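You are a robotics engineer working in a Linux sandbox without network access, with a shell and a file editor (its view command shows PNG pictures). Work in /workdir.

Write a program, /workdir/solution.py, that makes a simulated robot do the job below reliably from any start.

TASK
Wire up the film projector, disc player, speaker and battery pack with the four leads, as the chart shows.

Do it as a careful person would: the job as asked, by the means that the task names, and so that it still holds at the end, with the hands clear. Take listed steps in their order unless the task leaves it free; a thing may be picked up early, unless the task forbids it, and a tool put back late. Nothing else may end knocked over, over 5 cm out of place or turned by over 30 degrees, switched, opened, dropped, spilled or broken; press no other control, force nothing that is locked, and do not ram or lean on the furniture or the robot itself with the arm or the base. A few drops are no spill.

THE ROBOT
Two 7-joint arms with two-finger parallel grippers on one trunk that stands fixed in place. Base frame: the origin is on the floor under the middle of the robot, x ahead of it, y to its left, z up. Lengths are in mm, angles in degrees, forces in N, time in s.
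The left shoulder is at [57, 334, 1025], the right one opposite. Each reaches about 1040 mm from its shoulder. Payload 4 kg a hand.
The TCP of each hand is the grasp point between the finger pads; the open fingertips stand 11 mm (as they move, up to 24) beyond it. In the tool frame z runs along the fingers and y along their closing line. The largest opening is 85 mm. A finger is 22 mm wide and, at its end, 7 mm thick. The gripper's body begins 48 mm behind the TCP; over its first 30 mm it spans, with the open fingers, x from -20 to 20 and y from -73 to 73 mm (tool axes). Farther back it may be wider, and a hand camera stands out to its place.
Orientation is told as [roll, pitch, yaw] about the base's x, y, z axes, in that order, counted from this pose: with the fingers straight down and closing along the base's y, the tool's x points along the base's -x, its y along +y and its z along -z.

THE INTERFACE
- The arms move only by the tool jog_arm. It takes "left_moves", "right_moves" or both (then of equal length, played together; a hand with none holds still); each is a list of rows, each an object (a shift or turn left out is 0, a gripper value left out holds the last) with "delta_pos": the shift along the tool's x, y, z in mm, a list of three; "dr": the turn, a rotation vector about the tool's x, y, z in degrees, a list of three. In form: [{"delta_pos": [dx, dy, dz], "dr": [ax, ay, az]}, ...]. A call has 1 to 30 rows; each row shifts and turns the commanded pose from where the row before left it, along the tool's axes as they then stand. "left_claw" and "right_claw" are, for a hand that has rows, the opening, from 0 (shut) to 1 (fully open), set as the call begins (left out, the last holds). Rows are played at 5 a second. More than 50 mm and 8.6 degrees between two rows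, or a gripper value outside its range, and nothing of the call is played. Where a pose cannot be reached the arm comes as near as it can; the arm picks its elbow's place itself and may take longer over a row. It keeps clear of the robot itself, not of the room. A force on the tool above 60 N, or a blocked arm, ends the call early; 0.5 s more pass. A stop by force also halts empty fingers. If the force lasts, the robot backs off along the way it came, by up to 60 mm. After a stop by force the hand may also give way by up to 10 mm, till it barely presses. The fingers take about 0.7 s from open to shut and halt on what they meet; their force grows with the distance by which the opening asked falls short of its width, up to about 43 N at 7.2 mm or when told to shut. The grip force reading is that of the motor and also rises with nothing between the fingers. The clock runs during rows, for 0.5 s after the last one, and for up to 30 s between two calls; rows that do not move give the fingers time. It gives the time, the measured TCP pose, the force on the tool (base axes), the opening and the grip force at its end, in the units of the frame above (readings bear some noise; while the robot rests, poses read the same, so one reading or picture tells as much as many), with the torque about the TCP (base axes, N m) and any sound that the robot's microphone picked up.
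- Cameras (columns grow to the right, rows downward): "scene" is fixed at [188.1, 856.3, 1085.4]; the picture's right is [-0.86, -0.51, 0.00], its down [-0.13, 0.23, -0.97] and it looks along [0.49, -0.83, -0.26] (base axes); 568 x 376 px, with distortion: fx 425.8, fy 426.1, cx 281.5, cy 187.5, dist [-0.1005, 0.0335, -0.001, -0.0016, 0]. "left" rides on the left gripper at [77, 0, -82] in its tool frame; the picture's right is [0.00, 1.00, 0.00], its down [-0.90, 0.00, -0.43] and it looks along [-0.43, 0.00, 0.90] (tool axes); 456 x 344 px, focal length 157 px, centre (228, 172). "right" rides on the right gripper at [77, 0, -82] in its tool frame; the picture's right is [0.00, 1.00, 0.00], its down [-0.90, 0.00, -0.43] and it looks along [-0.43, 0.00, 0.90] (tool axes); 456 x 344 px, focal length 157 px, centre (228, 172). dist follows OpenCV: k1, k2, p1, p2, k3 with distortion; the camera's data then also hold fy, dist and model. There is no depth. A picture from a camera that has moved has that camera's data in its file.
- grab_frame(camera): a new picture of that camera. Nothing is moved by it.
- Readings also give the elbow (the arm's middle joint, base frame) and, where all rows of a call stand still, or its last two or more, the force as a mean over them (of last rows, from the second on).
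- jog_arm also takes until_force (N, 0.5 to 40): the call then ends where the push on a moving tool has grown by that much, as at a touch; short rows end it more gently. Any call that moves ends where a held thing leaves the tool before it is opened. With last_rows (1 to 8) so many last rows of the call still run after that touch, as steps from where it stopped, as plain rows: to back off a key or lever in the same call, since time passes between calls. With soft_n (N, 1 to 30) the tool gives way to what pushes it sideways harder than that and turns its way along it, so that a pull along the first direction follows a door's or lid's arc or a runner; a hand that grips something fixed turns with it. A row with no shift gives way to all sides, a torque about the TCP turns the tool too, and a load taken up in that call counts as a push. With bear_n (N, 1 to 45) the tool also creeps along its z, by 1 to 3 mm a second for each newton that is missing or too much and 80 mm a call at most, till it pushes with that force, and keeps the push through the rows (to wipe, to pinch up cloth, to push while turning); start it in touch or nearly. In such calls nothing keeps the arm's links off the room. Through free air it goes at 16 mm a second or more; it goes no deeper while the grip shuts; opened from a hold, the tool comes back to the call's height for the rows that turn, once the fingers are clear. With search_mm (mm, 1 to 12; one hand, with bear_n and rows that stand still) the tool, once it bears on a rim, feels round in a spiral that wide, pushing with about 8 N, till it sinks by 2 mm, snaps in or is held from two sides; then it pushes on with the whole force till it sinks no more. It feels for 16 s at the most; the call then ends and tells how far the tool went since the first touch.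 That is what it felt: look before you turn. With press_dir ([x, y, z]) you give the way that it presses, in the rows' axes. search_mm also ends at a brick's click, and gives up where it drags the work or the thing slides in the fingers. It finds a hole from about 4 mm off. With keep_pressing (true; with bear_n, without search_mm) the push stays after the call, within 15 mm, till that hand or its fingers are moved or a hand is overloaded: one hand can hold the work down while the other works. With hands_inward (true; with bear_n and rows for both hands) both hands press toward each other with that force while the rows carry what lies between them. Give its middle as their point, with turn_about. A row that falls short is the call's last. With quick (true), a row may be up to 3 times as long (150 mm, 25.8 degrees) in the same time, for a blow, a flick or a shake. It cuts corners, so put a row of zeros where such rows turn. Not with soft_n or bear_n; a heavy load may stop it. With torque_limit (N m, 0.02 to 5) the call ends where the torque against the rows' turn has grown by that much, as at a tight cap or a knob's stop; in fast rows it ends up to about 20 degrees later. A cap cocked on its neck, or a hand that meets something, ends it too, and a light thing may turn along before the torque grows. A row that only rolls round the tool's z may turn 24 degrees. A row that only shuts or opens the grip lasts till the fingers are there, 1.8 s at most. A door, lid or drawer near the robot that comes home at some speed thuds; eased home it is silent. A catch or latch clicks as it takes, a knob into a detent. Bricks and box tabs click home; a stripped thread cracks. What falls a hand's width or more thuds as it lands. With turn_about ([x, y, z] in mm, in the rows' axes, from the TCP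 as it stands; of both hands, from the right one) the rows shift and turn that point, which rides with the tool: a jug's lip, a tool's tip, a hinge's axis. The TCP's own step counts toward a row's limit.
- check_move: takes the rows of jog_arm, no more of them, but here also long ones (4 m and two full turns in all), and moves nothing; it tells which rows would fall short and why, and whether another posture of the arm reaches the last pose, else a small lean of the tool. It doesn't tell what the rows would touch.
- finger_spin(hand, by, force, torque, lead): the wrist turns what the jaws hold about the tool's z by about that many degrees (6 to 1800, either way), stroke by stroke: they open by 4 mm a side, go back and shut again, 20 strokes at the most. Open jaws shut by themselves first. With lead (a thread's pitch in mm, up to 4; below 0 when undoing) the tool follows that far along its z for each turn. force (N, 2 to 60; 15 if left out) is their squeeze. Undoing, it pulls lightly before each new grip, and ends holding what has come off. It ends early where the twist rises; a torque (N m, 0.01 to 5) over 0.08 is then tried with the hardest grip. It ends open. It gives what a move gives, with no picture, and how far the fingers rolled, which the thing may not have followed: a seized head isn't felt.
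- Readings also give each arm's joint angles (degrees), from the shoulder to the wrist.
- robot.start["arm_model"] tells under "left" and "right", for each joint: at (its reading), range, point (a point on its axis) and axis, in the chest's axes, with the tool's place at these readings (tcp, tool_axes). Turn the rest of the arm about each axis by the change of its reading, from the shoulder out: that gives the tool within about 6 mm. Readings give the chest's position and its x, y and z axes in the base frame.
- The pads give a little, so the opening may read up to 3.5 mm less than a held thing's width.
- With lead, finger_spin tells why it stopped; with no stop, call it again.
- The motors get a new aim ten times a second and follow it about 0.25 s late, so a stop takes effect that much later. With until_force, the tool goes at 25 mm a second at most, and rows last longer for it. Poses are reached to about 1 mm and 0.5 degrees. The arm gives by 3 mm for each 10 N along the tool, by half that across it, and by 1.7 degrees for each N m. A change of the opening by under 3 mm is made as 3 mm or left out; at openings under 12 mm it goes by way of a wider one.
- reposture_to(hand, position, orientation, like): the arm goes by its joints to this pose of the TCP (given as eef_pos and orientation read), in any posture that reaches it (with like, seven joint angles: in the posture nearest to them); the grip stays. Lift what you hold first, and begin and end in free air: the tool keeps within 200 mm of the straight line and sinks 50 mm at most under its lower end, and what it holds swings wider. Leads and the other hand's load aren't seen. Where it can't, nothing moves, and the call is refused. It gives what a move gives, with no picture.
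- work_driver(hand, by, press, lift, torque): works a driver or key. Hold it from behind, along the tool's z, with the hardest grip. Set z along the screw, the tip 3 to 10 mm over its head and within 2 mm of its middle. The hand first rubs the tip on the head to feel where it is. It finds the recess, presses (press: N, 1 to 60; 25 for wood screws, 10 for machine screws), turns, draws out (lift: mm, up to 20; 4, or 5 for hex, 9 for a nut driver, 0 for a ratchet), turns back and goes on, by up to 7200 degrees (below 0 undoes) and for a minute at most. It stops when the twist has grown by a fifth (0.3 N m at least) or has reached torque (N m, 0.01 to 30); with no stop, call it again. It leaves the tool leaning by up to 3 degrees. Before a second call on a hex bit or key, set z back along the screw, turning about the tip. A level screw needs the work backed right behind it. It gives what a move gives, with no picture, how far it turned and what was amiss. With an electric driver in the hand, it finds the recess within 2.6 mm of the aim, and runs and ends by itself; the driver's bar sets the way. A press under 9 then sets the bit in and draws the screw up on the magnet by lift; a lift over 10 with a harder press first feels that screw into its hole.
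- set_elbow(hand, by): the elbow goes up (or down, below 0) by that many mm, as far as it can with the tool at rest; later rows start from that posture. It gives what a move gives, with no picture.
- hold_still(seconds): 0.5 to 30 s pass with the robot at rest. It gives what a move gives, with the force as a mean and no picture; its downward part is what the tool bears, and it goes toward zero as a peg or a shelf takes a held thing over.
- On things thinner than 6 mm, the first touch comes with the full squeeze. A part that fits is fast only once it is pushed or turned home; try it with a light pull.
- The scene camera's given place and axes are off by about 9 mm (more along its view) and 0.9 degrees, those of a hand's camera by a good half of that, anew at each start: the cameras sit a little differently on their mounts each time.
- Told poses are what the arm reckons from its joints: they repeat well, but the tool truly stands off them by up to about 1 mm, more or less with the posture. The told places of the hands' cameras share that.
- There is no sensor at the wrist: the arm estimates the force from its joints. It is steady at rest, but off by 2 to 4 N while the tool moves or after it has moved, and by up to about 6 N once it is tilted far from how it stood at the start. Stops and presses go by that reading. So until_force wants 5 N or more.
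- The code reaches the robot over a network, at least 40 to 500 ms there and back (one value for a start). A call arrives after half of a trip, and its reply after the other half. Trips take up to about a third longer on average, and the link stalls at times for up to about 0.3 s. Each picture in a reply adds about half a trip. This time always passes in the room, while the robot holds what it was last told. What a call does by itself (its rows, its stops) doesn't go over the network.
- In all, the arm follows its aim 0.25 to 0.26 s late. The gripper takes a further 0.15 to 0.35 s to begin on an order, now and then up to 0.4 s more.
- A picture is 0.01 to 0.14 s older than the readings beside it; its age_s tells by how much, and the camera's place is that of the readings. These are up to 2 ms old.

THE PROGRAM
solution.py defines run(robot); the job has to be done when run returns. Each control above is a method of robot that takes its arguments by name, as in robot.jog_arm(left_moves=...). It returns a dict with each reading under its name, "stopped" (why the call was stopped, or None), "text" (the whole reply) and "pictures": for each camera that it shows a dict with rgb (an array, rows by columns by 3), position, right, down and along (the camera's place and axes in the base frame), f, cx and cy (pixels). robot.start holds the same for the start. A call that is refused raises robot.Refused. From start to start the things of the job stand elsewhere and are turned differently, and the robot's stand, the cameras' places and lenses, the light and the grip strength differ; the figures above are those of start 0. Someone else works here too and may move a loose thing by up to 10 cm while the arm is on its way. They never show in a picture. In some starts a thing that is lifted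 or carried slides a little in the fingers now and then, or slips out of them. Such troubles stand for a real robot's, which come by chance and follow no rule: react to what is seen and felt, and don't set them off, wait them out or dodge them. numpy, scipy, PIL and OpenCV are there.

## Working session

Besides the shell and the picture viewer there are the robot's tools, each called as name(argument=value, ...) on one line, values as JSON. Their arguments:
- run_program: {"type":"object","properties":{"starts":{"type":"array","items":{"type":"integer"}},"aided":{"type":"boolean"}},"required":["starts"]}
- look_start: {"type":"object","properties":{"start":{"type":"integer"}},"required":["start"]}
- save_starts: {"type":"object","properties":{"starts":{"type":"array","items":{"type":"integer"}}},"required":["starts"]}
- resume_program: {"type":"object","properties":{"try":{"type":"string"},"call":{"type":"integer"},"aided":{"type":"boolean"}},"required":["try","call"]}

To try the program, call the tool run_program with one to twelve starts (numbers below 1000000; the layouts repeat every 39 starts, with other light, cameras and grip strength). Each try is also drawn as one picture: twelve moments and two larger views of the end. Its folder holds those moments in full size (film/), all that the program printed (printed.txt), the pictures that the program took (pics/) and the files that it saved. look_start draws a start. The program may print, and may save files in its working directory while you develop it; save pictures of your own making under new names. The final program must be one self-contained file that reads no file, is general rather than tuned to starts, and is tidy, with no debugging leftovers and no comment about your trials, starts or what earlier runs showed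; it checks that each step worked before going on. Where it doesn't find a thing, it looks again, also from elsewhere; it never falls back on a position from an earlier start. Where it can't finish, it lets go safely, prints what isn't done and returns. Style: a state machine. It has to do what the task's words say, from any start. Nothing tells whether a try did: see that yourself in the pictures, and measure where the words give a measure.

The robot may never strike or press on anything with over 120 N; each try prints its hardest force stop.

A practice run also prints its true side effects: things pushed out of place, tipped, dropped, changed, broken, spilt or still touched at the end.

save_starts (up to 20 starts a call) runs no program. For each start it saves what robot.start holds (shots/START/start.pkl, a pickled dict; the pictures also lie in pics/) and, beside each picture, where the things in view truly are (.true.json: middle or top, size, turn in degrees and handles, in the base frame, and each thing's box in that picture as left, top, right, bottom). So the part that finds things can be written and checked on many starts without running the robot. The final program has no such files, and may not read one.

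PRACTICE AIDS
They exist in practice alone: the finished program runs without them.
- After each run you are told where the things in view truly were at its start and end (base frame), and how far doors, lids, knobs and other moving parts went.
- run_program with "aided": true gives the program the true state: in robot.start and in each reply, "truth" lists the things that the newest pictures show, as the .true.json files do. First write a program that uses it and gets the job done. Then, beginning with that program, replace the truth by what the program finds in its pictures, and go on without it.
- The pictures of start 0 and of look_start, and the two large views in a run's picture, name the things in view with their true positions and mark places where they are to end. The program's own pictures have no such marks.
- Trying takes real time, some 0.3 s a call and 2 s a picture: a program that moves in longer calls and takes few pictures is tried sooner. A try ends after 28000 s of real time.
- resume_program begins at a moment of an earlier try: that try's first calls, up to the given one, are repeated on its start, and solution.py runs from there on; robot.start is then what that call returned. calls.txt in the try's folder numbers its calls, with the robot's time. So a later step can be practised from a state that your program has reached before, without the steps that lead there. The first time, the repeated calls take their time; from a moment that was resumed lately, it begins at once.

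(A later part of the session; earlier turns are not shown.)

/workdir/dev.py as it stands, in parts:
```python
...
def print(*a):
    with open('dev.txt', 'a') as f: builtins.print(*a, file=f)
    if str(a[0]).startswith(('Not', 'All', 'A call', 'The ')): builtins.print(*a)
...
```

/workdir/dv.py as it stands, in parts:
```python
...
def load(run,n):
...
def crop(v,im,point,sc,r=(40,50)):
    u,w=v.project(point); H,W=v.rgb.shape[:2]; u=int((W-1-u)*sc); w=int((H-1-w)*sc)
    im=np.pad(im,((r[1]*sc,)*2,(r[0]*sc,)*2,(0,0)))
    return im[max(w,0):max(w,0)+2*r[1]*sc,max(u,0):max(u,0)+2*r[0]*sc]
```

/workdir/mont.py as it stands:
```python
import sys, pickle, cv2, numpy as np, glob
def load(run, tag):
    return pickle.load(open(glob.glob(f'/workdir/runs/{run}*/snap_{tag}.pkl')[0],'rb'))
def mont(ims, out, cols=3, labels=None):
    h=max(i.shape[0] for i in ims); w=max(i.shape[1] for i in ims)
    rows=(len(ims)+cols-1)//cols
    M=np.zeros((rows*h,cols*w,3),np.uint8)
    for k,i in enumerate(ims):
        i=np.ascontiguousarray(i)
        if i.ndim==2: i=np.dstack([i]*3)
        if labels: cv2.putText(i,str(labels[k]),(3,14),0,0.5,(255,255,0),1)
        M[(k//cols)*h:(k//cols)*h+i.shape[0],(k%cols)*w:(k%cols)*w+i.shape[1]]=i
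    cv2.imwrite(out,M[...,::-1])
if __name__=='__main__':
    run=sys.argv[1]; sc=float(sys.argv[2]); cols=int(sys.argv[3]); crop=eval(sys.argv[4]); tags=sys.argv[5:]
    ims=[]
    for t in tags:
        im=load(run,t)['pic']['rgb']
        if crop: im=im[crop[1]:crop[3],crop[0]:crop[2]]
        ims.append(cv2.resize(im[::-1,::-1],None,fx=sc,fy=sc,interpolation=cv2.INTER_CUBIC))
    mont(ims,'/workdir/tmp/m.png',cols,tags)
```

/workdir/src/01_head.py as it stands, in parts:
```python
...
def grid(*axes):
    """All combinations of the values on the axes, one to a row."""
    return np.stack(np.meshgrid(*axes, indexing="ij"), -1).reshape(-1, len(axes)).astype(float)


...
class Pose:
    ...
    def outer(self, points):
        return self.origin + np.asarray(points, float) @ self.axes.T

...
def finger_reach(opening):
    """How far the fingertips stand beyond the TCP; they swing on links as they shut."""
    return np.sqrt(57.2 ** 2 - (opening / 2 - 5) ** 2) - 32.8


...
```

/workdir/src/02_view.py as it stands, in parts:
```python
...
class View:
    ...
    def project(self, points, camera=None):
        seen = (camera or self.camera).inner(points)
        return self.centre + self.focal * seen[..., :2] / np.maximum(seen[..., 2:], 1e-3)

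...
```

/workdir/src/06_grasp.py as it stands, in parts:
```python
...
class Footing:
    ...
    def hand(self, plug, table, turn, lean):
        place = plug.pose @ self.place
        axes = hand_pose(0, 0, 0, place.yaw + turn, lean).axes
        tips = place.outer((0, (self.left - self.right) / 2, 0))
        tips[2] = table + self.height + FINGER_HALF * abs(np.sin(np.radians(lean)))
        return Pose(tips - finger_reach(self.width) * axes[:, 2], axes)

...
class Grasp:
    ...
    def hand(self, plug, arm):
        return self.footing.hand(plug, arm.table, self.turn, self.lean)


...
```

```bash
cd /workdir && cat > sum.py <<'E'
import glob,sys,re,collections
for f in sorted(glob.glob(f'runs/{sys.argv[1]}_start*/dev.txt')):
    L=open(f).read().splitlines()
    ev=collections.Counter(l for l in L if not l.startswith('  #') and 'plugged in' not in l)
    print(f.split('/')[1], L[-1][-12:], '|', L[-2][:60])
    for l,c in ev.items(): print('    ',c,l[:110])
    for l in L:
        if 'SHORT' in l or ('#press' in l and ('FAIL' in l or 'stopped' in l)): print('      ',l[3:int(sys.argv[2]) if len(sys.argv)>2 else 170])
E
python3 sum.py 013 190
```

```text
013_start1 v497 t=1894  | Not plugged in: 5 V of the battery pack
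     15 5 V of the battery pack: the plug isn't where it seemed to be
     14 No loose white plug is in sight.
       MOVE SHORT right [705.9  -1.5 891.3   0.   -0.    0. ] [704.7 -20.5 891.   -0.1   0.3  -0.1] [ 1.3 -1.6 -0.2] 
       MOVE SHORT right [705.9  -1.5 891.3   0.   -0.    0. ] [704.7 -18.7 890.8   0.2   0.3   0.2] [ 0.8 -3.2  2. ] 
       MOVE SHORT right [705.9  -1.5 891.3   0.   -0.    0. ] [704.3 -20.1 891.   -0.4   0.2   0.1] [0.9 0.  0.3] 
       MOVE SHORT right [705.9  -1.5 891.3   0.   -0.    0. ] [704.7 -20.3 889.9   0.1   0.3   0. ] [ 0.6 -1.2  0.4] 
       MOVE SHORT right [705.9  -1.5 891.3   0.   -0.    0. ] [704.8 -21.  891.5  -0.1   0.3   0.2] [ 0.6 -2.2  0.2] 
       MOVE SHORT right [705.9  -1.5 891.3   0.   -0.    0. ] [703.1 -17.8 889.9   0.2   0.1   0.2] [ 1.6 -0.5  1.9] 
       MOVE SHORT left [690.6  93.4 890.5   0.   -0.    0. ] [694.3  95.9 894.5   0.    0.5   0. ] [-1.  -0.1  1.1] 
       MOVE SHORT right [705.9  -1.5 891.3   0.   -0.    0. ] [705.1 -22.  890.8   0.    0.2   0. ] [-0.5 -2.9  0.6] 
       MOVE SHORT right [705.9  -1.5 891.3   0.   -0.    0. ] [704.5 -21.  890.8  -0.1   0.2   0. ] [-0.1 -3.8  1.4] 
       MOVE SHORT right [705.9  -1.5 891.3   0.   -0.    0. ] [703.4 -18.7 889.7  -0.1   0.1   0.2] [ 0.9 -4.4  1.1] 
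       MOVE SHORT right [705.9  -1.5 891.3   0.   -0.    0. ] [704.6 -21.8 891.8   0.2   0.3  -0.1] [ 0.3 -2.4  0.3] 
       MOVE SHORT right [705.9  -1.5 891.3   0.   -0.    0. ] [705.  -18.8 891.7  -0.2   0.3   0.4] [-0.1 -2.7  0.8] 
       MOVE SHORT right [705.9  -1.5 891.3   0.   -0.    0. ] [704.2 -20.6 889.9   0.2   0.2  -0.1] [ 0.5 -2.2  2.1] 
       MOVE SHORT right [705.9  -1.5 891.3   0.   -0.    0. ] [704.1 -19.6 891.5  -0.2   0.2   0.2] [-1.4 -2.9 -1.4] 
       MOVE SHORT left [690.6  93.4 890.5   0.   -0.    0. ] [695.7  91.3 893.9   0.    0.5   0. ] [ 0.2 -1.2  1.6] 
       MOVE SHORT right [705.9  -1.5 891.3   0.   -0.    0. ] [703.4 -20.1 890.    0.1   0.1   0. ] [ 1.2 -3.  -0.5] 
013_start12 E v88 t=399  | All four leads are plugged in.
     1 SOUND IN of the speaker: the plug stands out
       press jack FAIL  stopped in row 2 (right hand): the force on the tool passed  maxF 33 lat [2.9 5.6] off [0.3 0.6] -2.5:6 -2.5:9 -2.5:15 -1.3:19 -1.3:24 -0.6:28 4.1:24 6.4:26 9.6:25 10.4:3
       MOVE SHORT left [707.1   1.2 891.    0.   -0.    0. ] [703.4  10.4 888.7  -0.1   0.9   0.2] [1.1 0.8 1.2] 
013_start16  v114 t=606  | All four leads are plugged in.
     1 VIDEO IN of the film projector: the plug is laid down to be taken anew
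     1 SOUND IN of the speaker: the plug stands out
     1 19 V IN of the film projector: the plug stands out
     1 VIDEO IN of the film projector: the plug stands out
     1 5 V of the battery pack: the plug stands out
       press jack FAIL  stopped in row 2 (right hand): the force on the tool passed  maxF 28 lat [2.7 4. ] off [0.4 1.1] -2.5:7 -2.4:12 -2.3:18 -1.2:21 -0.4:25 2.0:26 6.1:24 8.4:25 10.8:25 11.0:
       MOVE SHORT right [759.3 -97.  891.3   0.   -0.    0. ] [ 754.4 -139.4  890.2    0.3    1.4   -0. ] [0.1 0.3 0.9] 
       press barrel FAIL   maxF 44 lat [ 4.6 19.3] off [0.9 0.5] -2.5:5 -2.4:11 -1.6:15 -1.3:19 -0.3:22 -0.0:25 3.0:26 5.4:25 5.7:44
       MOVE SHORT right [ 762.5 -160.1  891.3    0.    -0.     0. ] [ 760.9 -191.4  891.6   -0.2    0.2    0. ] [ 0.3 -1.5  0.8] 
       press HDMI FAIL   maxF 50 lat [5.2 7.1] off [0.1 1. ] -2.5:6 -2.5:11 -2.3:19 -2.2:23 -2.2:27 -2.1:31 -2.1:37 2.3:31 2.4:36 3.4:40 3.5:45 3.5:50
       MOVE SHORT right [ 762.5 -160.1  891.3    0.    -0.     0. ] [ 761.1 -190.6  890.3    0.1    0.1    0.1] [ 0.6 -1.5  0.6] 
       MOVE SHORT right [763.7 -97.1 891.3   0.   -0.    0. ] [ 759.9 -178.5  889.4    0.1    0.4    0.5] [-0.3 -0.7  0.5] 
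       MOVE SHORT right [734.  -10.6 891.3   0.   -0.    0. ] [ 751.3 -134.3  889.9   -0.     0.8    0.3] [-0.3 -1.   1.5] 
       MOVE SHORT left [730.   55.3 889.7   0.   -0.    0. ] [725.6  66.8 891.2  -0.2   0.3  -0.4] [ 0.4  1.  -1. ] 
       press USB-A FAIL  stopped in row 2 (left hand): the arm was blocked (hand on s maxF 44 lat [12.6  5.3] off [2.5 1.4] -2.5:3 -2.3:9 -2.3:12 -2.2:17 -2.1:22 1.9:21 3.9:23 15.7:6 15.8:13 20.
       MOVE SHORT right [ 762.5 -160.1  891.3    0.    -0.     0. ] [ 759.4 -182.6  890.6    0.     0.3   -0.3] [-1.3  0.   0.5] 
       MOVE SHORT right [763.7 -97.1 891.3   0.   -0.    0. ] [ 759.5 -171.6  889.6    0.     0.6    0.1] [-0.2 -0.5  0.4] 
       MOVE SHORT right [768.4  -8.3 891.3   0.   -0.    0. ] [ 758.3 -161.9  888.7   -0.1    0.7    0.1] [-0.4 -1.5  0.5] 
       MOVE SHORT left [764.4  57.6 889.7   0.   -0.    0. ] [735.4  97.4 896.9   0.3   0.2  -0.4] [ 0.3 -0.1 -0.9] 
013_start18  v126 t=649  | All four leads are plugged in.
     1 SOUND IN of the speaker: the plug has slipped out of the fingers
     1 SOUND IN of the speaker: the plug isn't where it seemed to be
     1 VIDEO OUT of the disc player: the plug stopped after 8.9 mm
     1 SOUND IN of the speaker: the plug has slid in the fingers
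     1 SOUND IN of the speaker: the plug is laid down to be taken anew
     1 SOUND IN of the speaker: the plug stands out
       press jack FAIL   maxF 37 lat [ 5.1 10. ] off [0.7 1.2] -0.0:1 2.3:4 3.6:7 5.7:6 6.4:10 6.5:16 6.5:21 8.4:24 8.4:27 8.4:32 8.5:34 8.5:37
       MOVE SHORT right [ 676.  -417.5  800.3    0.4   27.1   -0. ] [ 682.3 -416.5  798.9    0.3   26.7    0. ] [ 1.   2.1 -0.8] stopped in row 3 (right hand): the held thing left the tool; the 
       press HDMI FAIL   maxF 27 lat [3. 4.] off [2.3 0.8] -1.3:5 -1.2:8 0.3:10 3.5:11 8.3:8 8.8:12 8.9:18 8.9:22 9.0:27
       press jack FAIL   maxF 37 lat [ 1.6 17.1] off [0.4 3. ] -1.6:5 -1.3:10 0.5:11 8.7:3 10.4:7 10.3:14 10.4:21 14.1:20 16.0:21 20.3:19 22.6:21 22.7:27 22.7:31 22.6:37
       MOVE SHORT right [ 757.3 -101.   892.8    0.    -0.     0. ] [ 756.3 -165.9  893.7    0.1    0.4    0. ] [-0.4  0.7 -0.8] 
       MOVE SHORT left [734.2   0.1 890.3   0.   -0.    0. ] [718.6  38.3 887.8  -0.    1.3   0.1] [-0.2  0.4 -0.5] 
       MOVE SHORT left [734.8  66.1 890.3   0.   -0.    0. ] [722.7  47.8 888.6  -0.1   1.3   0.1] [ 0.2 -0.5  0.2] 
013_start19  v110 t=535  | All four leads are plugged in.
     1 19 V of the battery pack: the plug stopped after 15.1 mm
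     1 19 V of the battery pack: the plug has slid in the fingers
     1 19 V of the battery pack: the plug is laid down to be taken anew
     1 SOUND IN of the speaker: the plug stands out
     1 19 V of the battery pack: the plug stands out
       MOVE SHORT left [ 646.2 -130.3  825.3    0.    -0.     0. ] [ 637.4 -117.4  828.4    0.     0.8   -0.1] [ 0.5 -0.8  1.6] 
       press barrel FAIL  stopped in row 2 (left hand): the arm was blocked (hand on s maxF 33 lat [ 3.4 14.6] off [1.2 2.1] 0.2:1 1.7:4 2.9:8 3.5:12 4.4:17 6.6:18 7.2:22 9.9:22 13.1:22 14.4:28 
       press jack FAIL  stopped in row 2 (right hand): the held thing left the tool; maxF 20 lat [2.2 3.8] off [2.9 6.2] -2.5:7 -2.5:11 -2.5:17 -0.4:20 12.1:1
       MOVE SHORT right [709.3  -1.2 893.1   0.   -0.    0. ] [708.7 -29.4 892.5  -0.1   0.4   0. ] [-0.6 -0.2 -0.2] 
       press barrel FAIL  stopped in row 2 (left hand): the force on the tool passed i maxF 33 lat [1.9 5.5] off [0.8 0.6] -2.6:4 -2.5:11 -2.4:18 -2.4:22 -1.0:25 1.9:24 2.8:29 2.9:27 2.8:33 2.7:
       MOVE SHORT right [709.3  -1.2 893.1   0.   -0.    0. ] [707.5 -30.3 893.5   0.1  -0.    0.1] [-0.9 -1.5 -0.3] 
013_start23  v131 t=652  | All four leads are plugged in.
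     2 19 V of the battery pack: the plug is laid down to be taken anew
     1 5 V of the battery pack: the plug stopped after -0.8 mm
     1 5 V of the battery pack: the plug stopped after -0.6 mm
     1 5 V IN of the disc player: the plug stopped after 0.9 mm
     1 5 V IN of the disc player: the plug stopped after -0.8 mm
     1 5 V IN of the disc player: the plug stopped after -1.8 mm
     1 5 V IN of the disc player: the plug stopped after -1.9 mm
     1 5 V IN of the disc player: the plug is laid down to be taken anew
     1 SOUND IN of the speaker: the plug stands out
     1 5 V of the battery pack: the plug stands out
     1 19 V of the battery pack: the plug stands out
       press USB-A FAIL   maxF 17 lat [2.7 4. ] off [0.4 0.2] -0.9:2 -0.8:11 -0.8:17
       press USB-A FAIL   maxF 20 lat [2.7 3.9] off [0.7 0.5] -0.6:3 -0.7:10 -0.6:15 -0.5:20
       press USB-C FAIL   maxF 27 lat [3.3 3.7] off [1.3 1.1] -1.5:4 -1.4:9 0.2:11 0.9:14 0.8:19 0.8:24 0.9:27
       press USB-C FAIL   maxF 17 lat [1.2 3.6] off [0.6 0.1] -0.9:4 -0.9:10 -0.9:17
       press USB-C FAIL   maxF 15 lat [0.6 1.7] off [0.3 1.4] -1.8:3 -1.8:7 -1.8:15
       press USB-C FAIL   maxF 20 lat [2.5 3.3] off [0.7 0.9] -1.6:5 -1.6:11 -1.7:13 -1.6:20
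       press jack FAIL   maxF 46 lat [1.9 6. ] off [1.2 0.4] -2.5:4 -1.6:10 -1.6:15 -0.8:17 -0.7:23 0.4:27 4.6:23 8.0:24 10.8:24 13.0:25 13.0:31 13.1:36 13.1:43 13.1:46
       MOVE SHORT left [705.7   1.1 890.8   0.   -0.    0. ] [700.2  14.5 893.7   0.1   0.2  -0.1] [-1.7  1.2  0.2] 
       press USB-A FAIL   maxF 49 lat [1.7 5.3] off [1.5 0.9] -2.5:6 -2.3:10 -2.2:14 -2.0:20 -1.9:23 -1.1:26 0.7:27 1.7:31 5.9:27 6.1:32 7.3:38 7.3:44 7.3:49
       MOVE SHORT left [705.7   1.1 890.8   0.   -0.    0. ] [699.3  11.5 892.7  -0.1   0.2   0. ] [-2.2  1.1 -1. ] 
       press barrel FAIL   maxF 47 lat [2.8 3.7] off [1.5 1.1] -2.5:6 -2.5:12 -2.4:17 -2.3:20 -1.4:22 0.7:23 3.2:25 4.2:28 4.2:34 4.3:37 4.2:43 4.2:47
       MOVE SHORT left [705.7   1.1 890.8   0.   -0.    0. ] [701.1  11.2 893.7   0.1   0.5  -0.3] [-1.7  0.8 -1.5] 
013_start28 v495 t=2201  | Not plugged in: 5 V of the battery pack
     1 VIDEO OUT of the disc player: the plug stopped after -0.0 mm
     2 VIDEO OUT of the disc player: the plug stopped after -0.5 mm
     1 VIDEO OUT of the disc player: the plug stopped after -1.2 mm
     2 VIDEO OUT of the disc player: the plug is laid down to be taken anew
     3 VIDEO OUT of the disc player: the plug stopped after 0.8 mm
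     1 VIDEO OUT of the disc player: the plug stopped after 0.7 mm
     1 5 V IN of the disc player: the plug stopped after -1.3 mm
     2 5 V IN of the disc player: the plug stopped after -0.6 mm
     2 5 V IN of the disc player: the plug stopped after -0.9 mm
     2 5 V IN of the disc player: the plug stopped after -1.8 mm
     9 5 V IN of the disc player: the plug is laid down to be taken anew
     1 5 V of the battery pack: the plug stopped after -0.8 mm
     2 5 V of the battery pack: the plug stopped after -0.9 mm
     1 5 V of the battery pack: the plug stopped after -1.2 mm
     1 5 V of the battery pack: the plug stopped after -1.4 mm
     9 5 V of the battery pack: the plug is laid down to be taken anew
     1 5 V of the battery pack: the plug stopped after -1.0 mm
     1 5 V of the battery pack: the plug stopped after -1.5 mm
     1 5 V of the battery pack: the plug stopped after -1.3 mm
     2 5 V IN of the disc player: the plug stopped after -0.2 mm
     1 5 V IN of the disc player: the plug stopped after 1.0 mm
     1 5 V IN of the disc player: the plug stopped after 0.6 mm
     1 5 V IN of the disc player: the plug stopped after 0.8 mm
     1 5 V IN of the disc player: the plug stopped after -2.7 mm
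     1 5 V IN of the disc player: the plug stopped after -2.0 mm
     1 5 V IN of the disc player: the plug stopped after -2.2 mm
     1 5 V of the battery pack: the plug stopped after 0.6 mm
     1 5 V of the battery pack: the plug stopped after -0.0 mm
     1 5 V of the battery pack: the plug stopped after 0.8 mm
     1 5 V of the battery pack: the plug stopped after 0.9 mm
     6 5 V IN of the disc player: the plug stopped after -0.7 mm
     1 5 V IN of the disc player: the plug stopped after 0.5 mm
     2 5 V IN of the disc player: the plug stopped after 0.4 mm
     2 5 V IN of the disc player: the plug stopped after 0.2 mm
     2 5 V of the battery pack: the plug stopped after 2.5 mm
     1 5 V of the battery pack: the plug stopped after 3.1 mm
     1 5 V of the battery pack: the plug stopped after 1.8 mm
     1 5 V of the battery pack: the plug stopped after 2.4 mm
     2 5 V IN of the disc player: the plug stopped after -1.5 mm
     1 5 V of the battery pack: the plug stopped after 2.6 mm
     1 5 V of the battery pack: the plug stopped after 3.2 mm
     1 5 V of the battery pack: the plug stopped after 4.6 mm
     1 5 V of the battery pack: the plug stopped after 3.3 mm
     3 5 V IN of the disc player: the plug stopped after -0.8 mm
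     2 5 V IN of the disc player: the plug stopped after -0.4 mm
     1 5 V IN of the disc player: the plug stopped after -1.9 mm
     1 5 V IN of the disc player: the plug stopped after 0.0 mm
     2 5 V IN of the disc player: the plug stopped after -1.7 mm
     1 5 V IN of the disc player: the plug stopped after 0.1 mm
     1 5 V of the battery pack: the plug stopped after 4.0 mm
     1 5 V of the battery pack: the plug stopped after 5.7 mm
     1 5 V of the battery pack: the plug stopped after 4.3 mm
     1 5 V of the battery pack: the plug stopped after 4.4 mm
     1 5 V of the battery pack: the plug stopped after 3.5 mm
     1 5 V of the battery pack: the plug stopped after 5.4 mm
     2 5 V of the battery pack: the plug has slid in the fingers
     1 5 V of the battery pack: the plug stopped after 4.8 mm
     1 5 V of the battery pack: the plug stopped after 13.2 mm
     6 5 V of the battery pack: the plug isn't where it seemed to be
     3 No loose white plug is in sight.
     1 SOUND IN of the speaker: the plug stands out
     1 SOUND OUT of the film projector: the plug stands out
     1 VIDEO IN of the film projector: the plug stands out
       press HDMI FAIL   maxF 31 lat [1.9 3.6] off [0.9 1. ] -1.3:4 -1.2:11 -0.5:15 -0.4:21 -0.4:25 -0.0:31
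       press HDMI FAIL   maxF 17 lat [1.3 2.1] off [0.7 0.3] -0.5:3 -0.5:11 -0.4:17
       press HDMI FAIL   maxF 16 lat [2.  3.7] off [0.3 0.2] -0.5:4 -0.5:9 -0.5:16
       press HDMI FAIL   maxF 21 lat [2.1 2.7] off [0.1 1. ] -1.1:4 -1.2:9 -1.2:15 -1.1:21
       press HDMI FAIL   maxF 15 lat [1.7 2. ] off [0.  0.4] 0.8:3 0.8:10 0.8:15
       press HDMI FAIL   maxF 18 lat [2.1 2.7] off [0.4 0.8] -0.2:2 0.6:5 0.6:14 0.7:18
       press HDMI FAIL   maxF 20 lat [1.9 4.1] off [0.5 0.2] 0.5:1 1.1:7 1.0:12 0.7:20
       press HDMI FAIL   maxF 20 lat [1.3 3.1] off [0.2 0.5] 0.2:2 0.8:6 0.8:15 0.7:20
       press USB-C FAIL   maxF 24 lat [3.3 4.2] off [0.2 0.5] -1.0:6 -1.0:13 -1.1:17 -1.1:24
       press USB-C FAIL   maxF 15 lat [2.7 3.6] off [0.4 0.4] -0.7:3 -0.6:11 -0.6:15
       press USB-C FAIL   maxF 22 lat [2.9 4.9] off [0.2 0.4] -0.7:4 -0.7:10 -0.8:14 -0.7:22
       press USB-C FAIL   maxF 23 lat [3.3 5.7] off [0.3 0.3] -1.9:5 -1.8:12 -1.9:17 -1.8:23
       press USB-A FAIL   maxF 15 lat [1.  1.5] off [0.1 1.2] -1.0:2 -0.9:8 -1.0:15
       press USB-A FAIL   maxF 21 lat [1.5 3.1] off [0.2 0.7] -0.9:5 -1.0:9 -0.9:15 -0.9:21
       press USB-A FAIL   maxF 19 lat [3.1 1.3] off [1.2 1.3] -1.3:4 -1.2:10 -1.3:16 -1.2:19
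< truncated lines 174-233 >
... 13.2:39 13.2:42 13.1:42
       press jack FAIL  stopped in row 2 (right hand): the force on the tool passed  maxF 40 lat [3.2 4.7] off [1.  1.2] -2.5:8 -2.5:14 -2.5:19 -2.4:22 -0.9:27 -0.7:30 2.3:31 4.9:30 7.3:31 8.9:3
       MOVE SHORT right [759.2 -89.5 888.9   0.   -0.    0. ] [729.3 -90.6 905.7   0.1   0.2  -0. ] [-1.8  0.2 -0.6] 
       press jack FAIL  stopped in row 2 (right hand): the force on the tool passed  maxF 43 lat [6.2 4.8] off [1.3 0.8] -2.5:8 -2.5:13 -2.4:19 -2.3:23 -1.4:25 -1.2:31 1.1:31 3.8:32 6.7:31 7.1:3
       MOVE SHORT right [762.8 -89.5 888.9   0.   -0.    0. ] [729.4 -89.1 907.    0.    0.3   0. ] [-2.1 -1.9  0.1] 
       MOVE SHORT left [762.6  37.5 892.2   0.   -0.    0. ] [735.7  96.8 889.6   0.1   0.1   0. ] [-0.3 -0.2 -1.4] 
       press HDMI FAIL  stopped in row 2 (left hand): the arm was blocked; the comma maxF 35 lat [ 3.9 12.2] off [0.4 0.5] -2.5:8 -2.4:13 -2.4:18 -2.3:24 -2.3:29 -2.3:32 -2.3:33 -2.3:33 -2.2:34 
013_start32  v107 t=418  | All four leads are plugged in.
     1 SOUND IN of the speaker: the plug stands out
       press jack FAIL   maxF 51 lat [3.1 7.5] off [1.1 0.9] -2.5:7 -2.4:13 -1.2:16 -0.1:17 0.1:23 0.7:27 4.8:25 6.9:25 8.4:28 8.5:35 8.4:39 8.4:45 8.4:51
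       MOVE SHORT right [708.1  -1.  890.6   0.   -0.    0. ] [707.1 -22.4 892.3  -0.1   0.5   0.3] [ 0.5 -1.1  1.4] 
013_start35 E v97 t=550  | All four leads are plugged in.
     1 SOUND OUT of the film projector: the plug is laid down to be taken anew
     1 VIDEO IN of the film projector: the plug stopped after -2.0 mm
     1 SOUND IN of the speaker: the plug stands out
       press HDMI FAIL   maxF 15 lat [3.1 2.8] off [0.1 0.2] -1.7:4 -1.7:10 -1.8:15
       press jack FAIL  stopped in row 2 (right hand): the force on the tool passed  maxF 32 lat [1.5 4. ] off [1.3 1.5] -2.5:4 -2.5:9 -2.5:15 -2.4:19 -2.1:24 -1.7:29 -1.2:32 2.7:32 5.9:31 8.4:3
       MOVE SHORT right [707.7  -1.2 892.6   0.   -0.    0. ] [706.1 -23.4 892.7   0.2   0.3   0.2] [ 0.5  0.  -1. ] 
013_start38 E v91 t=545  | All four leads are plugged in.
     1 SOUND IN of the speaker: the plug stands out
       press jack FAIL  stopped in row 2 (right hand): the force on the tool passed  maxF 29 lat [1.  4.2] off [0.4 1.4] -2.5:8 -2.4:13 -1.3:18 0.2:20 2.4:20 9.0:12 9.0:19 9.2:25 9.8:29 13.2:26 
       MOVE SHORT right [707.5  -2.9 890.8   0.   -0.    0. ] [705.5 -23.8 890.6   0.2   0.1   0.1] [ 0.1 -1.4  0.3] 
013_start4 v320 t=1216  | Not plugged in: 5 V IN of the disc player
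     1 19 V IN of the film projector: the plug is laid down to be taken anew
     1 5 V of the battery pack: the plug stopped after 0.5 mm
     1 5 V of the battery pack: the plug stopped after 0.6 mm
     1 5 V of the battery pack: the plug stopped after 0.3 mm
     1 5 V of the battery pack: the plug stopped after -0.1 mm
     1 5 V of the battery pack: the plug is laid down to be taken anew
     2 5 V IN of the disc player: the plug is laid down to be taken anew
     1 5 V of the battery pack: the plug stopped after 0.9 mm
     1 5 V of the battery pack: the plug stopped after 0.4 mm
     17 5 V IN of the disc player: the plug isn't where it seemed to be
     2 No loose white plug is in sight.
     1 SOUND IN of the speaker: the plug stands out
     1 5 V IN of the disc player: the plug has slid in the fingers
     6 5 V IN of the disc player: there is no room for the fingers at the plug
       MOVE SHORT left [ 696.7 -101.7  825.     0.    -0.     0. ] [673.2 -74.5 835.4  -0.    1.9  -0.3] [ 0.9 -1.9  0.6] 
       press USB-A FAIL   maxF 12 lat [1.7 4.2] off [0.6 0.3] 0.3:-1 0.5:5 0.5:12
       press USB-A FAIL   maxF 20 lat [2.1 6.4] off [0.5 0.6] 0.3:3 0.4:9 0.3:15 0.6:20
       press USB-A FAIL   maxF 18 lat [1.4 6.2] off [0.2 0.7] 0.3:2 0.3:8 0.3:12 0.3:18
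       press USB-A FAIL   maxF 13 lat [2.  5.2] off [0.6 0.3] 0.2:-0 -0.1:7 -0.1:13
       press USB-A FAIL   maxF 15 lat [2.4 5.8] off [0.7 1. ] 0.8:2 0.8:9 0.8:15
       press USB-A FAIL   maxF 15 lat [2.7 2.2] off [0.6 0.7] -0.0:2 -0.0:9 0.2:15
       MOVE SHORT right [669.5 150.6 824.9   0.   -0.    0. ] [649.   95.3 837.4   0.1   0.3   0.2] [-0.9  0.   1.6] 
       press jack FAIL  stopped in row 2 (right hand): the force on the tool passed  maxF 33 lat [3.1 5.7] off [0.3 0.5] -2.5:7 -2.5:14 -2.5:20 -2.4:24 0.7:24 2.7:26 5.4:27 8.3:25 11.2:26 13.8:2
       MOVE SHORT right [679.9 157.8 824.9   0.   -0.    0. ] [681.3  43.4 836.7  -0.2  -0.1   0.1] [0.5 0.2 0.7] 
       MOVE SHORT right [ 755.7 -189.2  889.9    0.    -0.     0. ] [ 743.3 -193.2  950.9   -0.2    0.4   -0.5] [-21.1  -1.2  18.2] 
       MOVE SHORT right [756.1 -62.2 889.9   0.   -0.    0. ] [ 744.5 -173.7  942.9   -0.7    0.9   -0.6] [-19.8  -3.6  23.2] 
       MOVE SHORT right [ 420.  -560.   989.9    0.    -0.     0. ] [ 433.6 -565.3  968.2    0.7    0.3    0.6] [-1.2  0.4  1.9] 
       MOVE SHORT left [756.3   0.8 890.    0.   -0.    0. ] [721.3  62.3 900.6   0.2   0.4   0. ] [-1.  -3.3 -0.1] 
       MOVE SHORT left [758.   94.2 890.    0.   -0.    0. ] [724.3  67.6 898.7   0.2   0.5   0. ] [ 0.5 -2.   0.6] 
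       MOVE SHORT right [679.9 158.  824.9   0.   -0.    0. ] [655.9  85.9 840.3   0.2   0.4   0.1] [-0.4  0.4  3.2] 
013_start7 v355 t=1839  | All four leads are plugged in.
     1 19 V of the battery pack: the plug stopped after 4.1 mm
     1 19 V of the battery pack: the plug stopped after -0.0 mm
     1 VIDEO IN of the film projector: the plug stopped after -2.8 mm
     4 VIDEO IN of the film projector: the plug stopped after -2.5 mm
     2 VIDEO IN of the film projector: the plug stopped after -3.6 mm
     2 VIDEO IN of the film projector: the plug stopped after -3.0 mm
     14 VIDEO IN of the film projector: the plug is laid down to be taken anew
     1 VIDEO IN of the film projector: the plug stopped after -4.2 mm
     1 VIDEO IN of the film projector: the plug stopped after -3.2 mm
     1 VIDEO IN of the film projector: the plug stopped after -3.4 mm
     2 VIDEO IN of the film projector: the plug stopped after -3.9 mm
     1 VIDEO IN of the film projector: the plug stopped after -3.8 mm
     1 VIDEO IN of the film projector: the plug stopped after -4.7 mm
     1 VIDEO IN of the film projector: the plug stopped after -5.0 mm
     1 VIDEO IN of the film projector: the plug stopped after -3.1 mm
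     7 VIDEO IN of the film projector: the plug stopped after -2.6 mm
     2 VIDEO IN of the film projector: the plug stopped after -1.2 mm
     1 VIDEO IN of the film projector: the plug stopped after -1.5 mm
     1 VIDEO IN of the film projector: the plug stopped after -1.9 mm
     4 VIDEO IN of the film projector: the plug stopped after -2.2 mm
     4 VIDEO IN of the film projector: the plug stopped after -1.4 mm
     4 VIDEO IN of the film projector: the plug stopped after -2.0 mm
     1 VIDEO IN of the film projector: the plug stopped after -1.7 mm
     1 VIDEO IN of the film projector: the plug stopped after -0.4 mm
     1 VIDEO IN of the film projector: the plug stopped after -1.3 mm
     1 VIDEO IN of the film projector: the plug stopped after -1.8 mm
     4 VIDEO IN of the film projector: the plug stopped after -2.1 mm
     4 VIDEO IN of the film projector: the plug stopped after -2.3 mm
     2 VIDEO IN of the film projector: the plug stopped after -1.6 mm
     1 VIDEO IN of the film projector: the plug stopped after -2.4 mm
     1 VIDEO IN of the film projector: the plug stopped after -1.0 mm
     1 VIDEO IN of the film projector: the plug stopped after 0.1 mm
     1 SOUND IN of the speaker: the plug stands out
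     1 19 V of the battery pack: the plug stands out
     1 5 V of the battery pack: the plug stands out
       press barrel FAIL   maxF 18 lat [7.3 1.1] off [0.7 1.2] -0.2:2 -0.1:7 0.1:13 0.2:18
       press barrel FAIL   maxF 17 lat [5.  1.8] off [0.3 1.1] -0.8:2 -0.9:9 -0.8:14 -0.7:17
       press HDMI FAIL   maxF 20 lat [4.8 2.9] off [0.7 0.2] -1.3:4 -1.3:9 -1.3:14 -1.2:20
       press HDMI FAIL   maxF 18 lat [4.1 2. ] off [0.6 0.4] -1.7:4 -1.7:9 -1.7:14 -1.6:18
       press HDMI FAIL   maxF 19 lat [5.1 2.1] off [0.6 0.7] -1.7:4 -1.7:9 -1.6:14 -1.6:19
       press HDMI FAIL   maxF 19 lat [4.3 1.2] off [0.2 1.3] -1.0:3 -0.9:8 -1.0:12 -1.0:19
       press HDMI FAIL   maxF 19 lat [3.1 3. ] off [0.4 0.1] -1.2:3 -1.1:10 -1.1:15 -1.1:19
       press HDMI FAIL   maxF 20 lat [4.1 2.4] off [0.6 0.8] -1.6:5 -1.6:10 -1.7:16 -1.6:20
       press HDMI FAIL   maxF 21 lat [5.3 3.1] off [0.1 0.4] -1.4:4 -1.4:10 -1.4:14 -1.4:21
       press HDMI FAIL   maxF 19 lat [5.7 2.9] off [0.2 0.6] -0.9:3 -1.0:8 -0.9:12 -0.9:19
       press HDMI FAIL   maxF 20 lat [4.9 5.2] off [0.6 0.5] -1.2:3 -1.3:8 -1.2:13 -1.2:20
       press HDMI FAIL   maxF 19 lat [4.4 2.1] off [0.7 1. ] -1.4:2 -1.4:9 -1.3:14 -1.4:19
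       press HDMI FAIL   maxF 15 lat [4.8 2.1] off [0.2 0.5] -1.9:3 -1.9:8 -1.8:15
       press HDMI FAIL   maxF 18 lat [3.1 2.1] off [0.5 1. ] -1.6:3 -1.5:8 -1.6:12 -1.5:18
       press HDMI FAIL   maxF 20 lat [5.2 6. ] off [0.5 0.7] -0.5:4 -0.5:8 -0.5:13 -0.5:20
       press HDMI FAIL   maxF 16 lat [3.8 2.2] off [0.5 1.1] -1.1:3 -1.0:8 -1.0:12 -0.9:16
       press HDMI FAIL   maxF 17 lat [3.9 2. ] off [0.  0.6] -0.8:4 -0.7:8 -0.8:13 -0.8:17
       press HDMI FAIL   maxF 19 lat [4.6 3.4] off [0.4 0.2] -0.1:2 -0.0:8 -0.0:13 -0.1:19
       press HDMI FAIL   maxF 12 lat [4.  2.4] off [0.4 0.4] 0.3:-0 0.3:7 0.4:12
       press HDMI FAIL   maxF 12 lat [4.9 3. ] off [0.6 0.7] -0.3:0 -0.2:5 0.0:12
       press HDMI FAIL   maxF 17 lat [4.9 3. ] off [0.3 0.6] -0.2:3 -0.3:7 -0.3:13 -0.2:17
       press HDMI FAIL   maxF 17 lat [4.1 1.7] off [0.  0.6] 0.0:1 0.1:7 0.1:11 0.1:17
       press HDMI FAIL   maxF 17 lat [3.3 2. ] off [0.6 0.9] -0.8:3 -0.8:7 -0.8:13 -0.8:17
       press HDMI FAIL   maxF 17 lat [4.3 4.1] off [0.1 0.2] -0.4:3 -0.4:7 -0.3:14 -0.4:17
       press HDMI FAIL   maxF 18 lat [3.  1.9] off [0.5 1.1] -0.3:2 -0.2:7 -0.2:12 -0.3:18
       press HDMI FAIL   maxF 18 lat [3.4 4. ] off [0.1 0.1] -1.1:3 -1.0:7 -1.0:13 -1.0:18
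       press HDMI FAIL   maxF 20 lat [4.  5.1] off [0.2 0.1] -0.6:3 -0.6:10 -0.6:13 -0.6:20
       press HDMI FAIL   maxF 17 lat [3.  1.6] off [0.6 1. ] -0.6:3 -0.5:6 -0.5:12 -0.6:17
       press HDMI FAIL   maxF 15 lat [4.  1.9] off [0.4 0.6] 0.4:1 0.3:7 0.4:11 0.4:15
       press HDMI FAIL   maxF 19 lat [5.1 1.9] off [1.  1.1] -0.1:2 -0.1:7 -0.4:13 -0.3:19
       press HDMI FAIL   maxF 19 lat [3.2 3.6] off [0.4 0.6] -0.7:4 -0.6:10 -0.6:13 -0.6:19
       press HDMI FAIL   maxF 16 lat [4.4 2.6] off [0.6 1. ] -0.6:0 -0.6:6 -0.5:10 -0.5:16
       press HDMI FAIL   maxF 17 lat [5.1 1.6] off [0.5 0.9] -0.2:2 -0.1:8 -0.1:13 -0.1:17
       press HDMI FAIL   maxF 17 lat [4.9 2.8] off [0.7 0.5] -0.3:2 -0.3:6 -0.3:12 -0.3:17
       press HDMI FAIL   maxF 17 lat [4.  2.4] off [0.2 0.3] -0.9:3 -0.9:9 -0.9:14 -0.9:17
       press HDMI FAIL   maxF 13 lat [4.  2.7] off [0.7 0.2] -0.6:1 -0.3:9 -0.3:13
       press HDMI FAIL   maxF 20 lat [3.9 5.6] off [0.3 0.1] -0.7:5 -0.6:10 -0.6:14 -0.6:20
       press HDMI FAIL   maxF 19 lat [3.4 4.6] off [0.1 0.4] -0.4:2 -0.5:8 -0.5:13 -0.4:19
       press HDMI FAIL   maxF 15 lat [4.7 3.1] off [0.1 0.1] -0.3:2 -0.3:10 -0.2:15
       press HDMI FAIL   maxF 19 lat [3.6 5. ] off [0.6 0.3] -0.3:2 -0.1:8 -0.2:13 -0.2:19
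       press HDMI FAIL   maxF 18 lat [3.3 3.2] off [0.2 0.3] -0.6:2 -0.6:8 -0.5:14 -0.6:18
       press HDMI FAIL   maxF 19 lat [4.  4.1] off [0.4 0.3] -0.5:1 -0.4:8 -0.6:12 -0.7:19
       press HDMI FAIL   maxF 20 lat [4.2 4.1] off [0.4 0.7] -0.7:4 -0.7:9 -0.7:13 -0.6:20
       press HDMI FAIL   maxF 18 lat [3.9 3.4] off [0.1 0.6] -0.3:3 -0.2:7 -0.2:13 -0.1:18
       press HDMI FAIL   maxF 18 lat [3.5 4.8] off [0.3 0.2] -0.7:2 -0.7:8 -0.6:14 -0.6:18
       press HDMI FAIL   maxF 19 lat [4.1 3.2] off [0.3 0.4] -0.9:2 -0.8:10 -0.8:13 -0.8:19
       press HDMI FAIL   maxF 18 lat [3.4 4.6] off [0.6 0.3] 0.1:3 0.1:7 0.1:14 0.2:18
       press HDMI FAIL   maxF 16 lat [2.5 3.2] off [0.4 0.3] -0.5:2 -0.5:7 -0.5:10 -0.5:16
       press HDMI FAIL   maxF 19 lat [4.7 3.7] off [0.4 0.3] -0.3:2 -0.3:8 -0.3:13 -0.3:19
       press HDMI FAIL   maxF 16 lat [3.3 2.9] off [0.3 0.7] -0.3:2 -0.3:7 -0.3:12 -0.3:16
       press HDMI FAIL   maxF 15 lat [4.1 1.7] off [1.  0.7] -0.2:1 0.2:7 0.3:11 0.3:15
       press HDMI FAIL   maxF 16 lat [3.6 1.9] off [0.1 0.7] -0.0:4 -0.0:7 0.0:13 0.1:16
       press HDMI FAIL   maxF 17 lat [2.3 5.4] off [0.8 1.1] -0.0:2 0.0:9 -0.0:12 -0.0:17
       press HDMI FAIL   maxF 18 lat [2.9 1.9] off [0.1 0.6] 0.3:2 0.3:8 0.3:11 0.4:18
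       press HDMI FAIL   maxF 16 lat [3.1 3. ] off [0.8 0.5] 0.1:1 -0.0:7 -0.1:12 -0.0:16
       press HDMI FAIL   maxF 14 lat [3.  2.8] off [0.2 0.2] -0.3:1 -0.3:8 -0.3:14
       press HDMI FAIL   maxF 16 lat [3.5 1.8] off [0.2 1. ] -0.4:2 -0.3:7 -0.3:13 -0.3:16
       press HDMI FAIL   maxF 17 lat [5.5 1.5] off [0.7 1.2] -0.6:1 -0.6:8 -0.5:13 -0.7:17
       MOVE SHORT right [ 640.  -133.1  825.7   -0.4    0.1   -0. ] [ 637.5 -128.9  821.9   -0.4    0.3    0.2] [-0.8  0.4 -0.9] 
       press HDMI FAIL   maxF 16 lat [4.6 3.9] off [0.5 0.3] -0.4:3 -0.4:9 -0.4:16
       press HDMI FAIL   maxF 20 lat [5.4 4.6] off [0.6 0.1] -0.3:4 -0.4:9 -0.4:14 -0.4:20
       press jack FAIL   maxF 47 lat [3.1 8. ] off [0.7 1. ] -2.5:6 -2.5:11 -2.5:16 -2.5:22 -2.5:25 -2.5:29 -2.5:31 -2.5:37 -2.2:40 -2.1:44 -1.4:47
       MOVE SHORT right [756.2 -58.5 891.8   0.   -0.    0. ] [ 753.6 -154.4  890.1    0.1    0.3    0.1] [-0.3 -0.2 -0.8] 
       MOVE SHORT right [ 420.  -560.   991.8    0.    -0.     0. ] [ 752.4 -154.7  906.5    0.1    0.8    0.4] [-1.6 -0.3 -0.2] 
       MOVE SHORT left [756.1   4.5 889.2   0.   -0.    0. ] [720.9  60.9 898.4   0.    0.3   0.1] [0.8 0.4 2.3] 
       MOVE SHORT left [757.7  99.8 889.2   0.   -0.    0. ] [725.4  68.5 896.3   0.    0.5   0. ] [ 0.4 -0.1  0.9] 
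       press barrel FAIL  stopped in row 2 (left hand): the arm was blocked; the comma maxF 37 lat [3.7 9.4] off [1.4 1.1] -2.4:6 -2.4:10 -2.1:16 -2.1:21 -2.1:25 -2.0:31 -1.9:33 -1.4:34 -1.4:35 
       MOVE SHORT right [756.2 -58.5 891.8   0.   -0.    0. ] [ 752.9 -155.1  894.4    0.     0.3    0. ] [-0.2 -0.2 -1.2] 
       MOVE SHORT left [756.1   4.5 889.2   0.   -0.    0. ] [721.1  62.3 897.9   0.    0.1  -0.2] [ 0.  -0.1  1.1] 
       MOVE SHORT left [760.8  99.8 889.2   0.   -0.    0. ] [725.7  68.7 896.5   0.    0.4  -0.2] [1.  1.2 2.4] 
       press USB-A FAIL   maxF 46 lat [2.3 7.7] off [0.7 0.3] -2.5:10 -2.5:14 -2.4:20 -2.4:27 -2.3:33 -1.8:37 -0.9:43 -0.1:43 0.7:46
       MOVE SHORT right [756.2 -58.5 891.8   0.   -0.    0. ] [ 754.3 -154.   890.8    0.1    0.4    0.3] [ 0.7 -0.8 -0.3] 
       MOVE SHORT left [756.1   4.5 889.2   0.   -0.    0. ] [721.3  60.8 898.7   0.2   0.4   0.1] [0.1 1.2 1.3] 
       MOVE SHORT left [760.8  99.8 889.2   0.   -0.    0. ] [726.2  68.6 896.5   0.2   0.6   0. ] [-0.3  0.3 -0.4] 
       MOVE SHORT left [760.9 165.8 889.2   0.   -0.    0. ] [755.5 156.  889.4  -0.2   0.4  -0.2] [-0.2  0.1  1.6] 
```

```bash
cd /workdir && grep -n "#cal " runs/013_start{7,28,23,4}/dev.txt | cut -c1-260; echo; grep -n -m1 -B9 -A16 "HDMI FAIL" runs/013_start7/dev.txt | cut -c1-170; echo; grep -n -m1 -B8 -A12 "HDMI FAIL" runs/013_start28/dev.txt | cut -c1-170
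```

```text
runs/013_start7/dev.txt:3:  #cal [(array([-2.2, -1.3,  2.3, -0.4,  0.3, -0.3]), np.float64(739.19)), (array([ 0.6,  0.3, -7.2, -0.2,  0.2, -0.5]), np.float64(741.76))] {'b': array([729.9, 131.8,   0. ]), 'd': array([729.9, 321.4,  -0.1]), 's': array([ 729.6, -
runs/013_start28/dev.txt:3:  #cal [(array([-2.6,  1. , -0.9, -0.2, -0.3, -0.3]), np.float64(742.17)), (array([ 0.5, -5.4,  5.4, -0.2, -0.5,  0. ]), np.float64(738.95))] {'b': array([731.8, 231.3,  -0.3]), 'd': array([731.9, 422. ,   0.1]), 's': array([ 725.3, 
runs/013_start23/dev.txt:3:  #cal [(array([ 2.7,  6.8, -8.6,  0.1,  0.2,  0.6]), np.float64(740.76)), (array([-4.7, -3.5, -2.2,  0.3,  0.1,  0.3]), np.float64(740.54))] {'b': array([680.3, 131.5,  -0. ]), 'd': array([670.4, 321.7,   0.5]), 's': array([ 684.8, 
runs/013_start4/dev.txt:3:  #cal [(array([ 5.8,  0.5, -0.9, -0.4,  0.3,  0.1]), np.float64(739.99)), (array([ 1.6,  5.8,  8.5, -0.7,  0.2,  0.5]), np.float64(739.85))] {'b': array([726.1, 127.5,   2.4]), 'd': array([729. , 321.2,   0.2]), 's': array([ 712. , -

54-  #push -> RELEASE v61 t=271 right
55-SOUND OUT of the film projector: plugged in
56-  #search blue [('HDMI', array([629.4, 220. ]), -1, 0.9), ('HDMI', array([657.4, -22.8]), 9, 0.88)]
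57-  #plan right PLUG_IN [-14.5   0. ] 0.8 6 6 [648.  -22.7 769.    9.9  20. ]
58-  #hold w 20.8 None true-est [ 2.1 -1.5 -1.8] dyaw 0 dpitch -0
59-  #grip -> SIGHT v65 t=300 right
60-  #hold w 20.8 [0.2 0.5] true-est [ 2.8 -0.6 -0.8] dyaw -0 dpitch 0
61-  #sees True [729.9 -90.5   0.6] [730. -94.  -0.] true-est [ 2.  -0.3 -2.2] dyaw 0 dpitch -0
62-  #sees True [729.6 -90.2  -0. ] [730. -94.  -0.] true-est [ 2.6 -1.3 -1.2] dyaw -0 dpitch 0
63:  #press HDMI FAIL   maxF 20 lat [4.8 2.9] off [0.7 0.2] -1.3:4 -1.3:9 -1.3:14 -1.2:20
64-VIDEO IN of the film projector: the plug stopped after -2.8 mm
65-  #push -> SIGHT v68 t=315 right
66-  #hold w 20.8 [-0.8 -0.2] true-est [ 2.7 -1.3 -1.4] dyaw 0 dpitch 0
67-  #sees True [729.9 -90.6   0.3] [730. -94.  -0.] true-est [ 2.7 -0.6 -1.2] dyaw 0 dpitch 0
68-  #sees True [729.9 -90.3  -0.1] [730. -94.  -0.] true-est [ 2.3 -0.6 -1.7] dyaw 0 dpitch -1
69-  #press HDMI FAIL   maxF 18 lat [4.1 2. ] off [0.6 0.4] -1.7:4 -1.7:9 -1.7:14 -1.6:18
70-VIDEO IN of the film projector: the plug stopped after -2.5 mm
71-  #push -> SIGHT v71 t=331 right
72-  #hold w 20.8 [-1.  -0.8] true-est [ 1.9 -0.4 -1.9] dyaw 0 dpitch -0
73-  #sees True [729.9 -90.7  -0.3] [730. -94.  -0.] true-est [ 2.5 -1.3 -1.8] dyaw 0 dpitch 0
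74-  #sees True [729.8 -90.4  -0.2] [730. -94.  -0.] true-est [ 2.3 -0.8 -1.6] dyaw 1 dpitch 0
75-  #press HDMI FAIL   maxF 19 lat [5.1 2.1] off [0.6 0.7] -1.7:4 -1.7:9 -1.6:14 -1.6:19
76-VIDEO IN of the film projector: the plug stopped after -3.6 mm
77-  #push -> SIGHT v74 t=346 right
78-  #hold w 20.8 [-1.2 -0.8] true-est [ 2.1 -1.6 -1.8] dyaw 0 dpitch 0
79-  #sees True [729.5 -90.7  -0.2] [730. -94.  -0.] true-est [ 2.8 -0.7 -1.8] dyaw 0 dpitch -0

53-VIDEO IN of the film projector: plugged in
54-  #search blue [('HDMI', array([570.5, 296.2]), 10, 0.91)]
55-  #plan left PLUG_IN [-14.5   0. ] 0.8 6 6 [560.5 295.7 769.4   9.1  20. ]
56-  #hold w 21.1 None true-est [-0.7  0.1 -2.2] dyaw 0 dpitch -0
57-  #grip -> SIGHT v81 t=290 left
58-  #hold w 21.1 [ 0.5 -0.5] true-est [ 0.7 -0.1 -2.4] dyaw 0 dpitch 0
59-  #sees True [732.2 422.1  -0.3] [730. 420.  -0.] true-est [-0.2  0.1 -1.5] dyaw -0 dpitch -0
60-  #sees True [732.2 422.6  -0.5] [730. 420.  -0.] true-est [-0.8  0.2 -2.4] dyaw 0 dpitch 0
61:  #press HDMI FAIL   maxF 31 lat [1.9 3.6] off [0.9 1. ] -1.3:4 -1.2:11 -0.5:15 -0.4:21 -0.4:25 -0.0:31
62-VIDEO OUT of the disc player: the plug stopped after -0.0 mm
63-  #push -> SIGHT v84 t=304 left
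64-  #hold w 20.8 [ 0.  -0.5] true-est [ 0.   0.1 -2.3] dyaw 1 dpitch -1
65-  #sees True [733.8 422.5  -1.8] [731. 421.  -0.] true-est [-1.3 -0.4 -1.7] dyaw 1 dpitch -1
66-  #sees True [732.6 422.8  -0.3] [731. 421.  -0.] true-est [-0.3  0.6 -1.3] dyaw 0 dpitch -1
67-  #press HDMI FAIL   maxF 17 lat [1.3 2.1] off [0.7 0.3] -0.5:3 -0.5:11 -0.4:17
68-VIDEO OUT of the disc player: the plug stopped after -0.5 mm
69-  #push -> SIGHT v87 t=315 left
70-  #hold w 20.8 [0.8 0. ] true-est [ 0.1  0.9 -2. ] dyaw 0 dpitch -1
71-  #sees True [733.8 422.5  -1.5] [731. 421.  -0.] true-est [-1.  -0.4 -1.7] dyaw 0 dpitch -1
72-  #sees True [732.9 423.   -0.7] [731. 421.  -0.] true-est [-0.6 -0.5 -1.8] dyaw 1 dpitch -1
73-  #press HDMI FAIL   maxF 16 lat [2.  3.7] off [0.3 0.2] -0.5:4 -0.5:9 -0.5:16
```

```bash
cd /workdir && cat > pstat.py <<'E'
import glob,sys,re,collections,numpy as np
num=r'-?\d+\.?\d*'
for f in sorted(glob.glob(f'runs/{sys.argv[1]}_start*/dev.txt')):
    L=open(f).read().splitlines(); out={'left':[],'right':[]}; arm=None; fresh=False; errs=[]
    for l in L:
        if '#plan' in l: arm=l.split()[1]; fresh=True; errs=[]
        if '#sees' in l:
            v=[float(x) for x in re.findall(num,l)]
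            if len(v)>=11: errs.append((v[1]-v[4],v[7],v[8],v[10]))
        if '#press' in l and fresh and errs:
            fresh=False; e=np.array(errs)
            if len(out[arm])<6: out[arm].append('%s%s%+.1f'%(l.split()[1].replace('USB-','')[0],'.' if 'SNAP' in l else 'X',e[-1,0]+e[:,1].mean())+('' if abs(e[:,3].mean())<2 else 'p%d'%e[:,3].mean()))
    print(f.split('/')[1][4:].ljust(8),'L',' '.join(out['left']).ljust(50),'R',' '.join(out['right']))
E
python3 pstat.py 013; python3 - <<'E'
import sys; sys.path.insert(0,'/workdir')
import os; os.chdir('/workdir')
from dv import *
ims=[]
for run,n in (('013_start7',63),('013_start7',64),('013_start7',65),('013_start7',68),('013_start28',79),('013_start28',80),('013_start28',81),('013_start28',84)):
    d=load(run,n); v=d['v']; sc=4
    im=cv2.resize(v.rgb.astype(np.uint8),None,fx=sc,fy=sc,interpolation=cv2.INTER_CUBIC)
    o=d['opening']; tip=finger_reach(o)
    for p in grid((11,),(-o/2-7,-o/2,0,o/2,o/2+7),(tip,tip-15,tip-30)):
        cv2.circle(im,tuple(np.round((v.project(v.hand.outer(p))+.5)*sc-.5).astype(int)),2,(255,0,255),-1)
    ims.append(crop(v,np.ascontiguousarray(im[::-1,::-1]),v.hand.outer((11,0,tip-10)),sc,(48,36)))
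mont(ims,'tmp/m.png',4)
E
```

```text
start1   L b.-0.7 H.-0.3 C.-0.7                               R b.-1.4 j.-1.0 j.-0.6 H.-0.9
start12  L H.+1.1p5 H.+1.5 A.+0.9 C.+0.9p-4                   R b.+0.1 b.+0.1 j.+1.1 j.+0.2
start16  L H.+1.1 A.+1.1 C.-0.1                               R b.+1.1p-3 b.+0.8 j.+1.0 j.+1.4 H.+1.0
start18  L HX+2.4 C.-0.2 A.+1.6                               R b.-0.2 b.-0.4 jX-0.5p-2 j.-0.1 H.-0.3 j.+0.3
start19  L bX+0.4 b.+0.1 H.+0.9 A.+0.4 C.+0.1                 R b.+0.4 j.+1.2 j.+0.8 H.+0.3
start23  L H.+0.6 AX+2.2p4 CX+2.6 C.+1.6 b.+2.8               R b.+1.0 j.+0.6 j.+1.0 H.+1.1
start28  L b.+2.7 H.+1.3 HX+2.8 HX+1.5p2 CX+1.7 AX+3.0        R b.-0.0 j.+0.5 j.+0.8p-4
start32  L H.-0.9 C.-1.5 A.-0.2                               R b.-0.7 b.-0.2p6 j.-0.6 j.-1.4 H.-0.4
start35  L H.+0.6p3 A.-0.9 C.-0.5                             R b.-0.8 b.-1.3 j.-1.3 j.-0.9p4 HX-2.2
start38  L H.+0.5 C.+0.1 A.+0.8                               R b.+1.3 b.+1.8 j.+1.9 j.+0.9p-3 H.+1.5p-2
start4   L b.+1.3 H.+2.1 AX+3.3 AX+3.0p4                      R b.+0.2p5 j.-0.6 j.+0.7 H.+0.2
start7   L H.+1.2 A.+1.2p2 C.+0.8                             R bX+2.8 b.+2.8 j.+2.0 j.+2.4 HX+3.0 HX+2.7
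```

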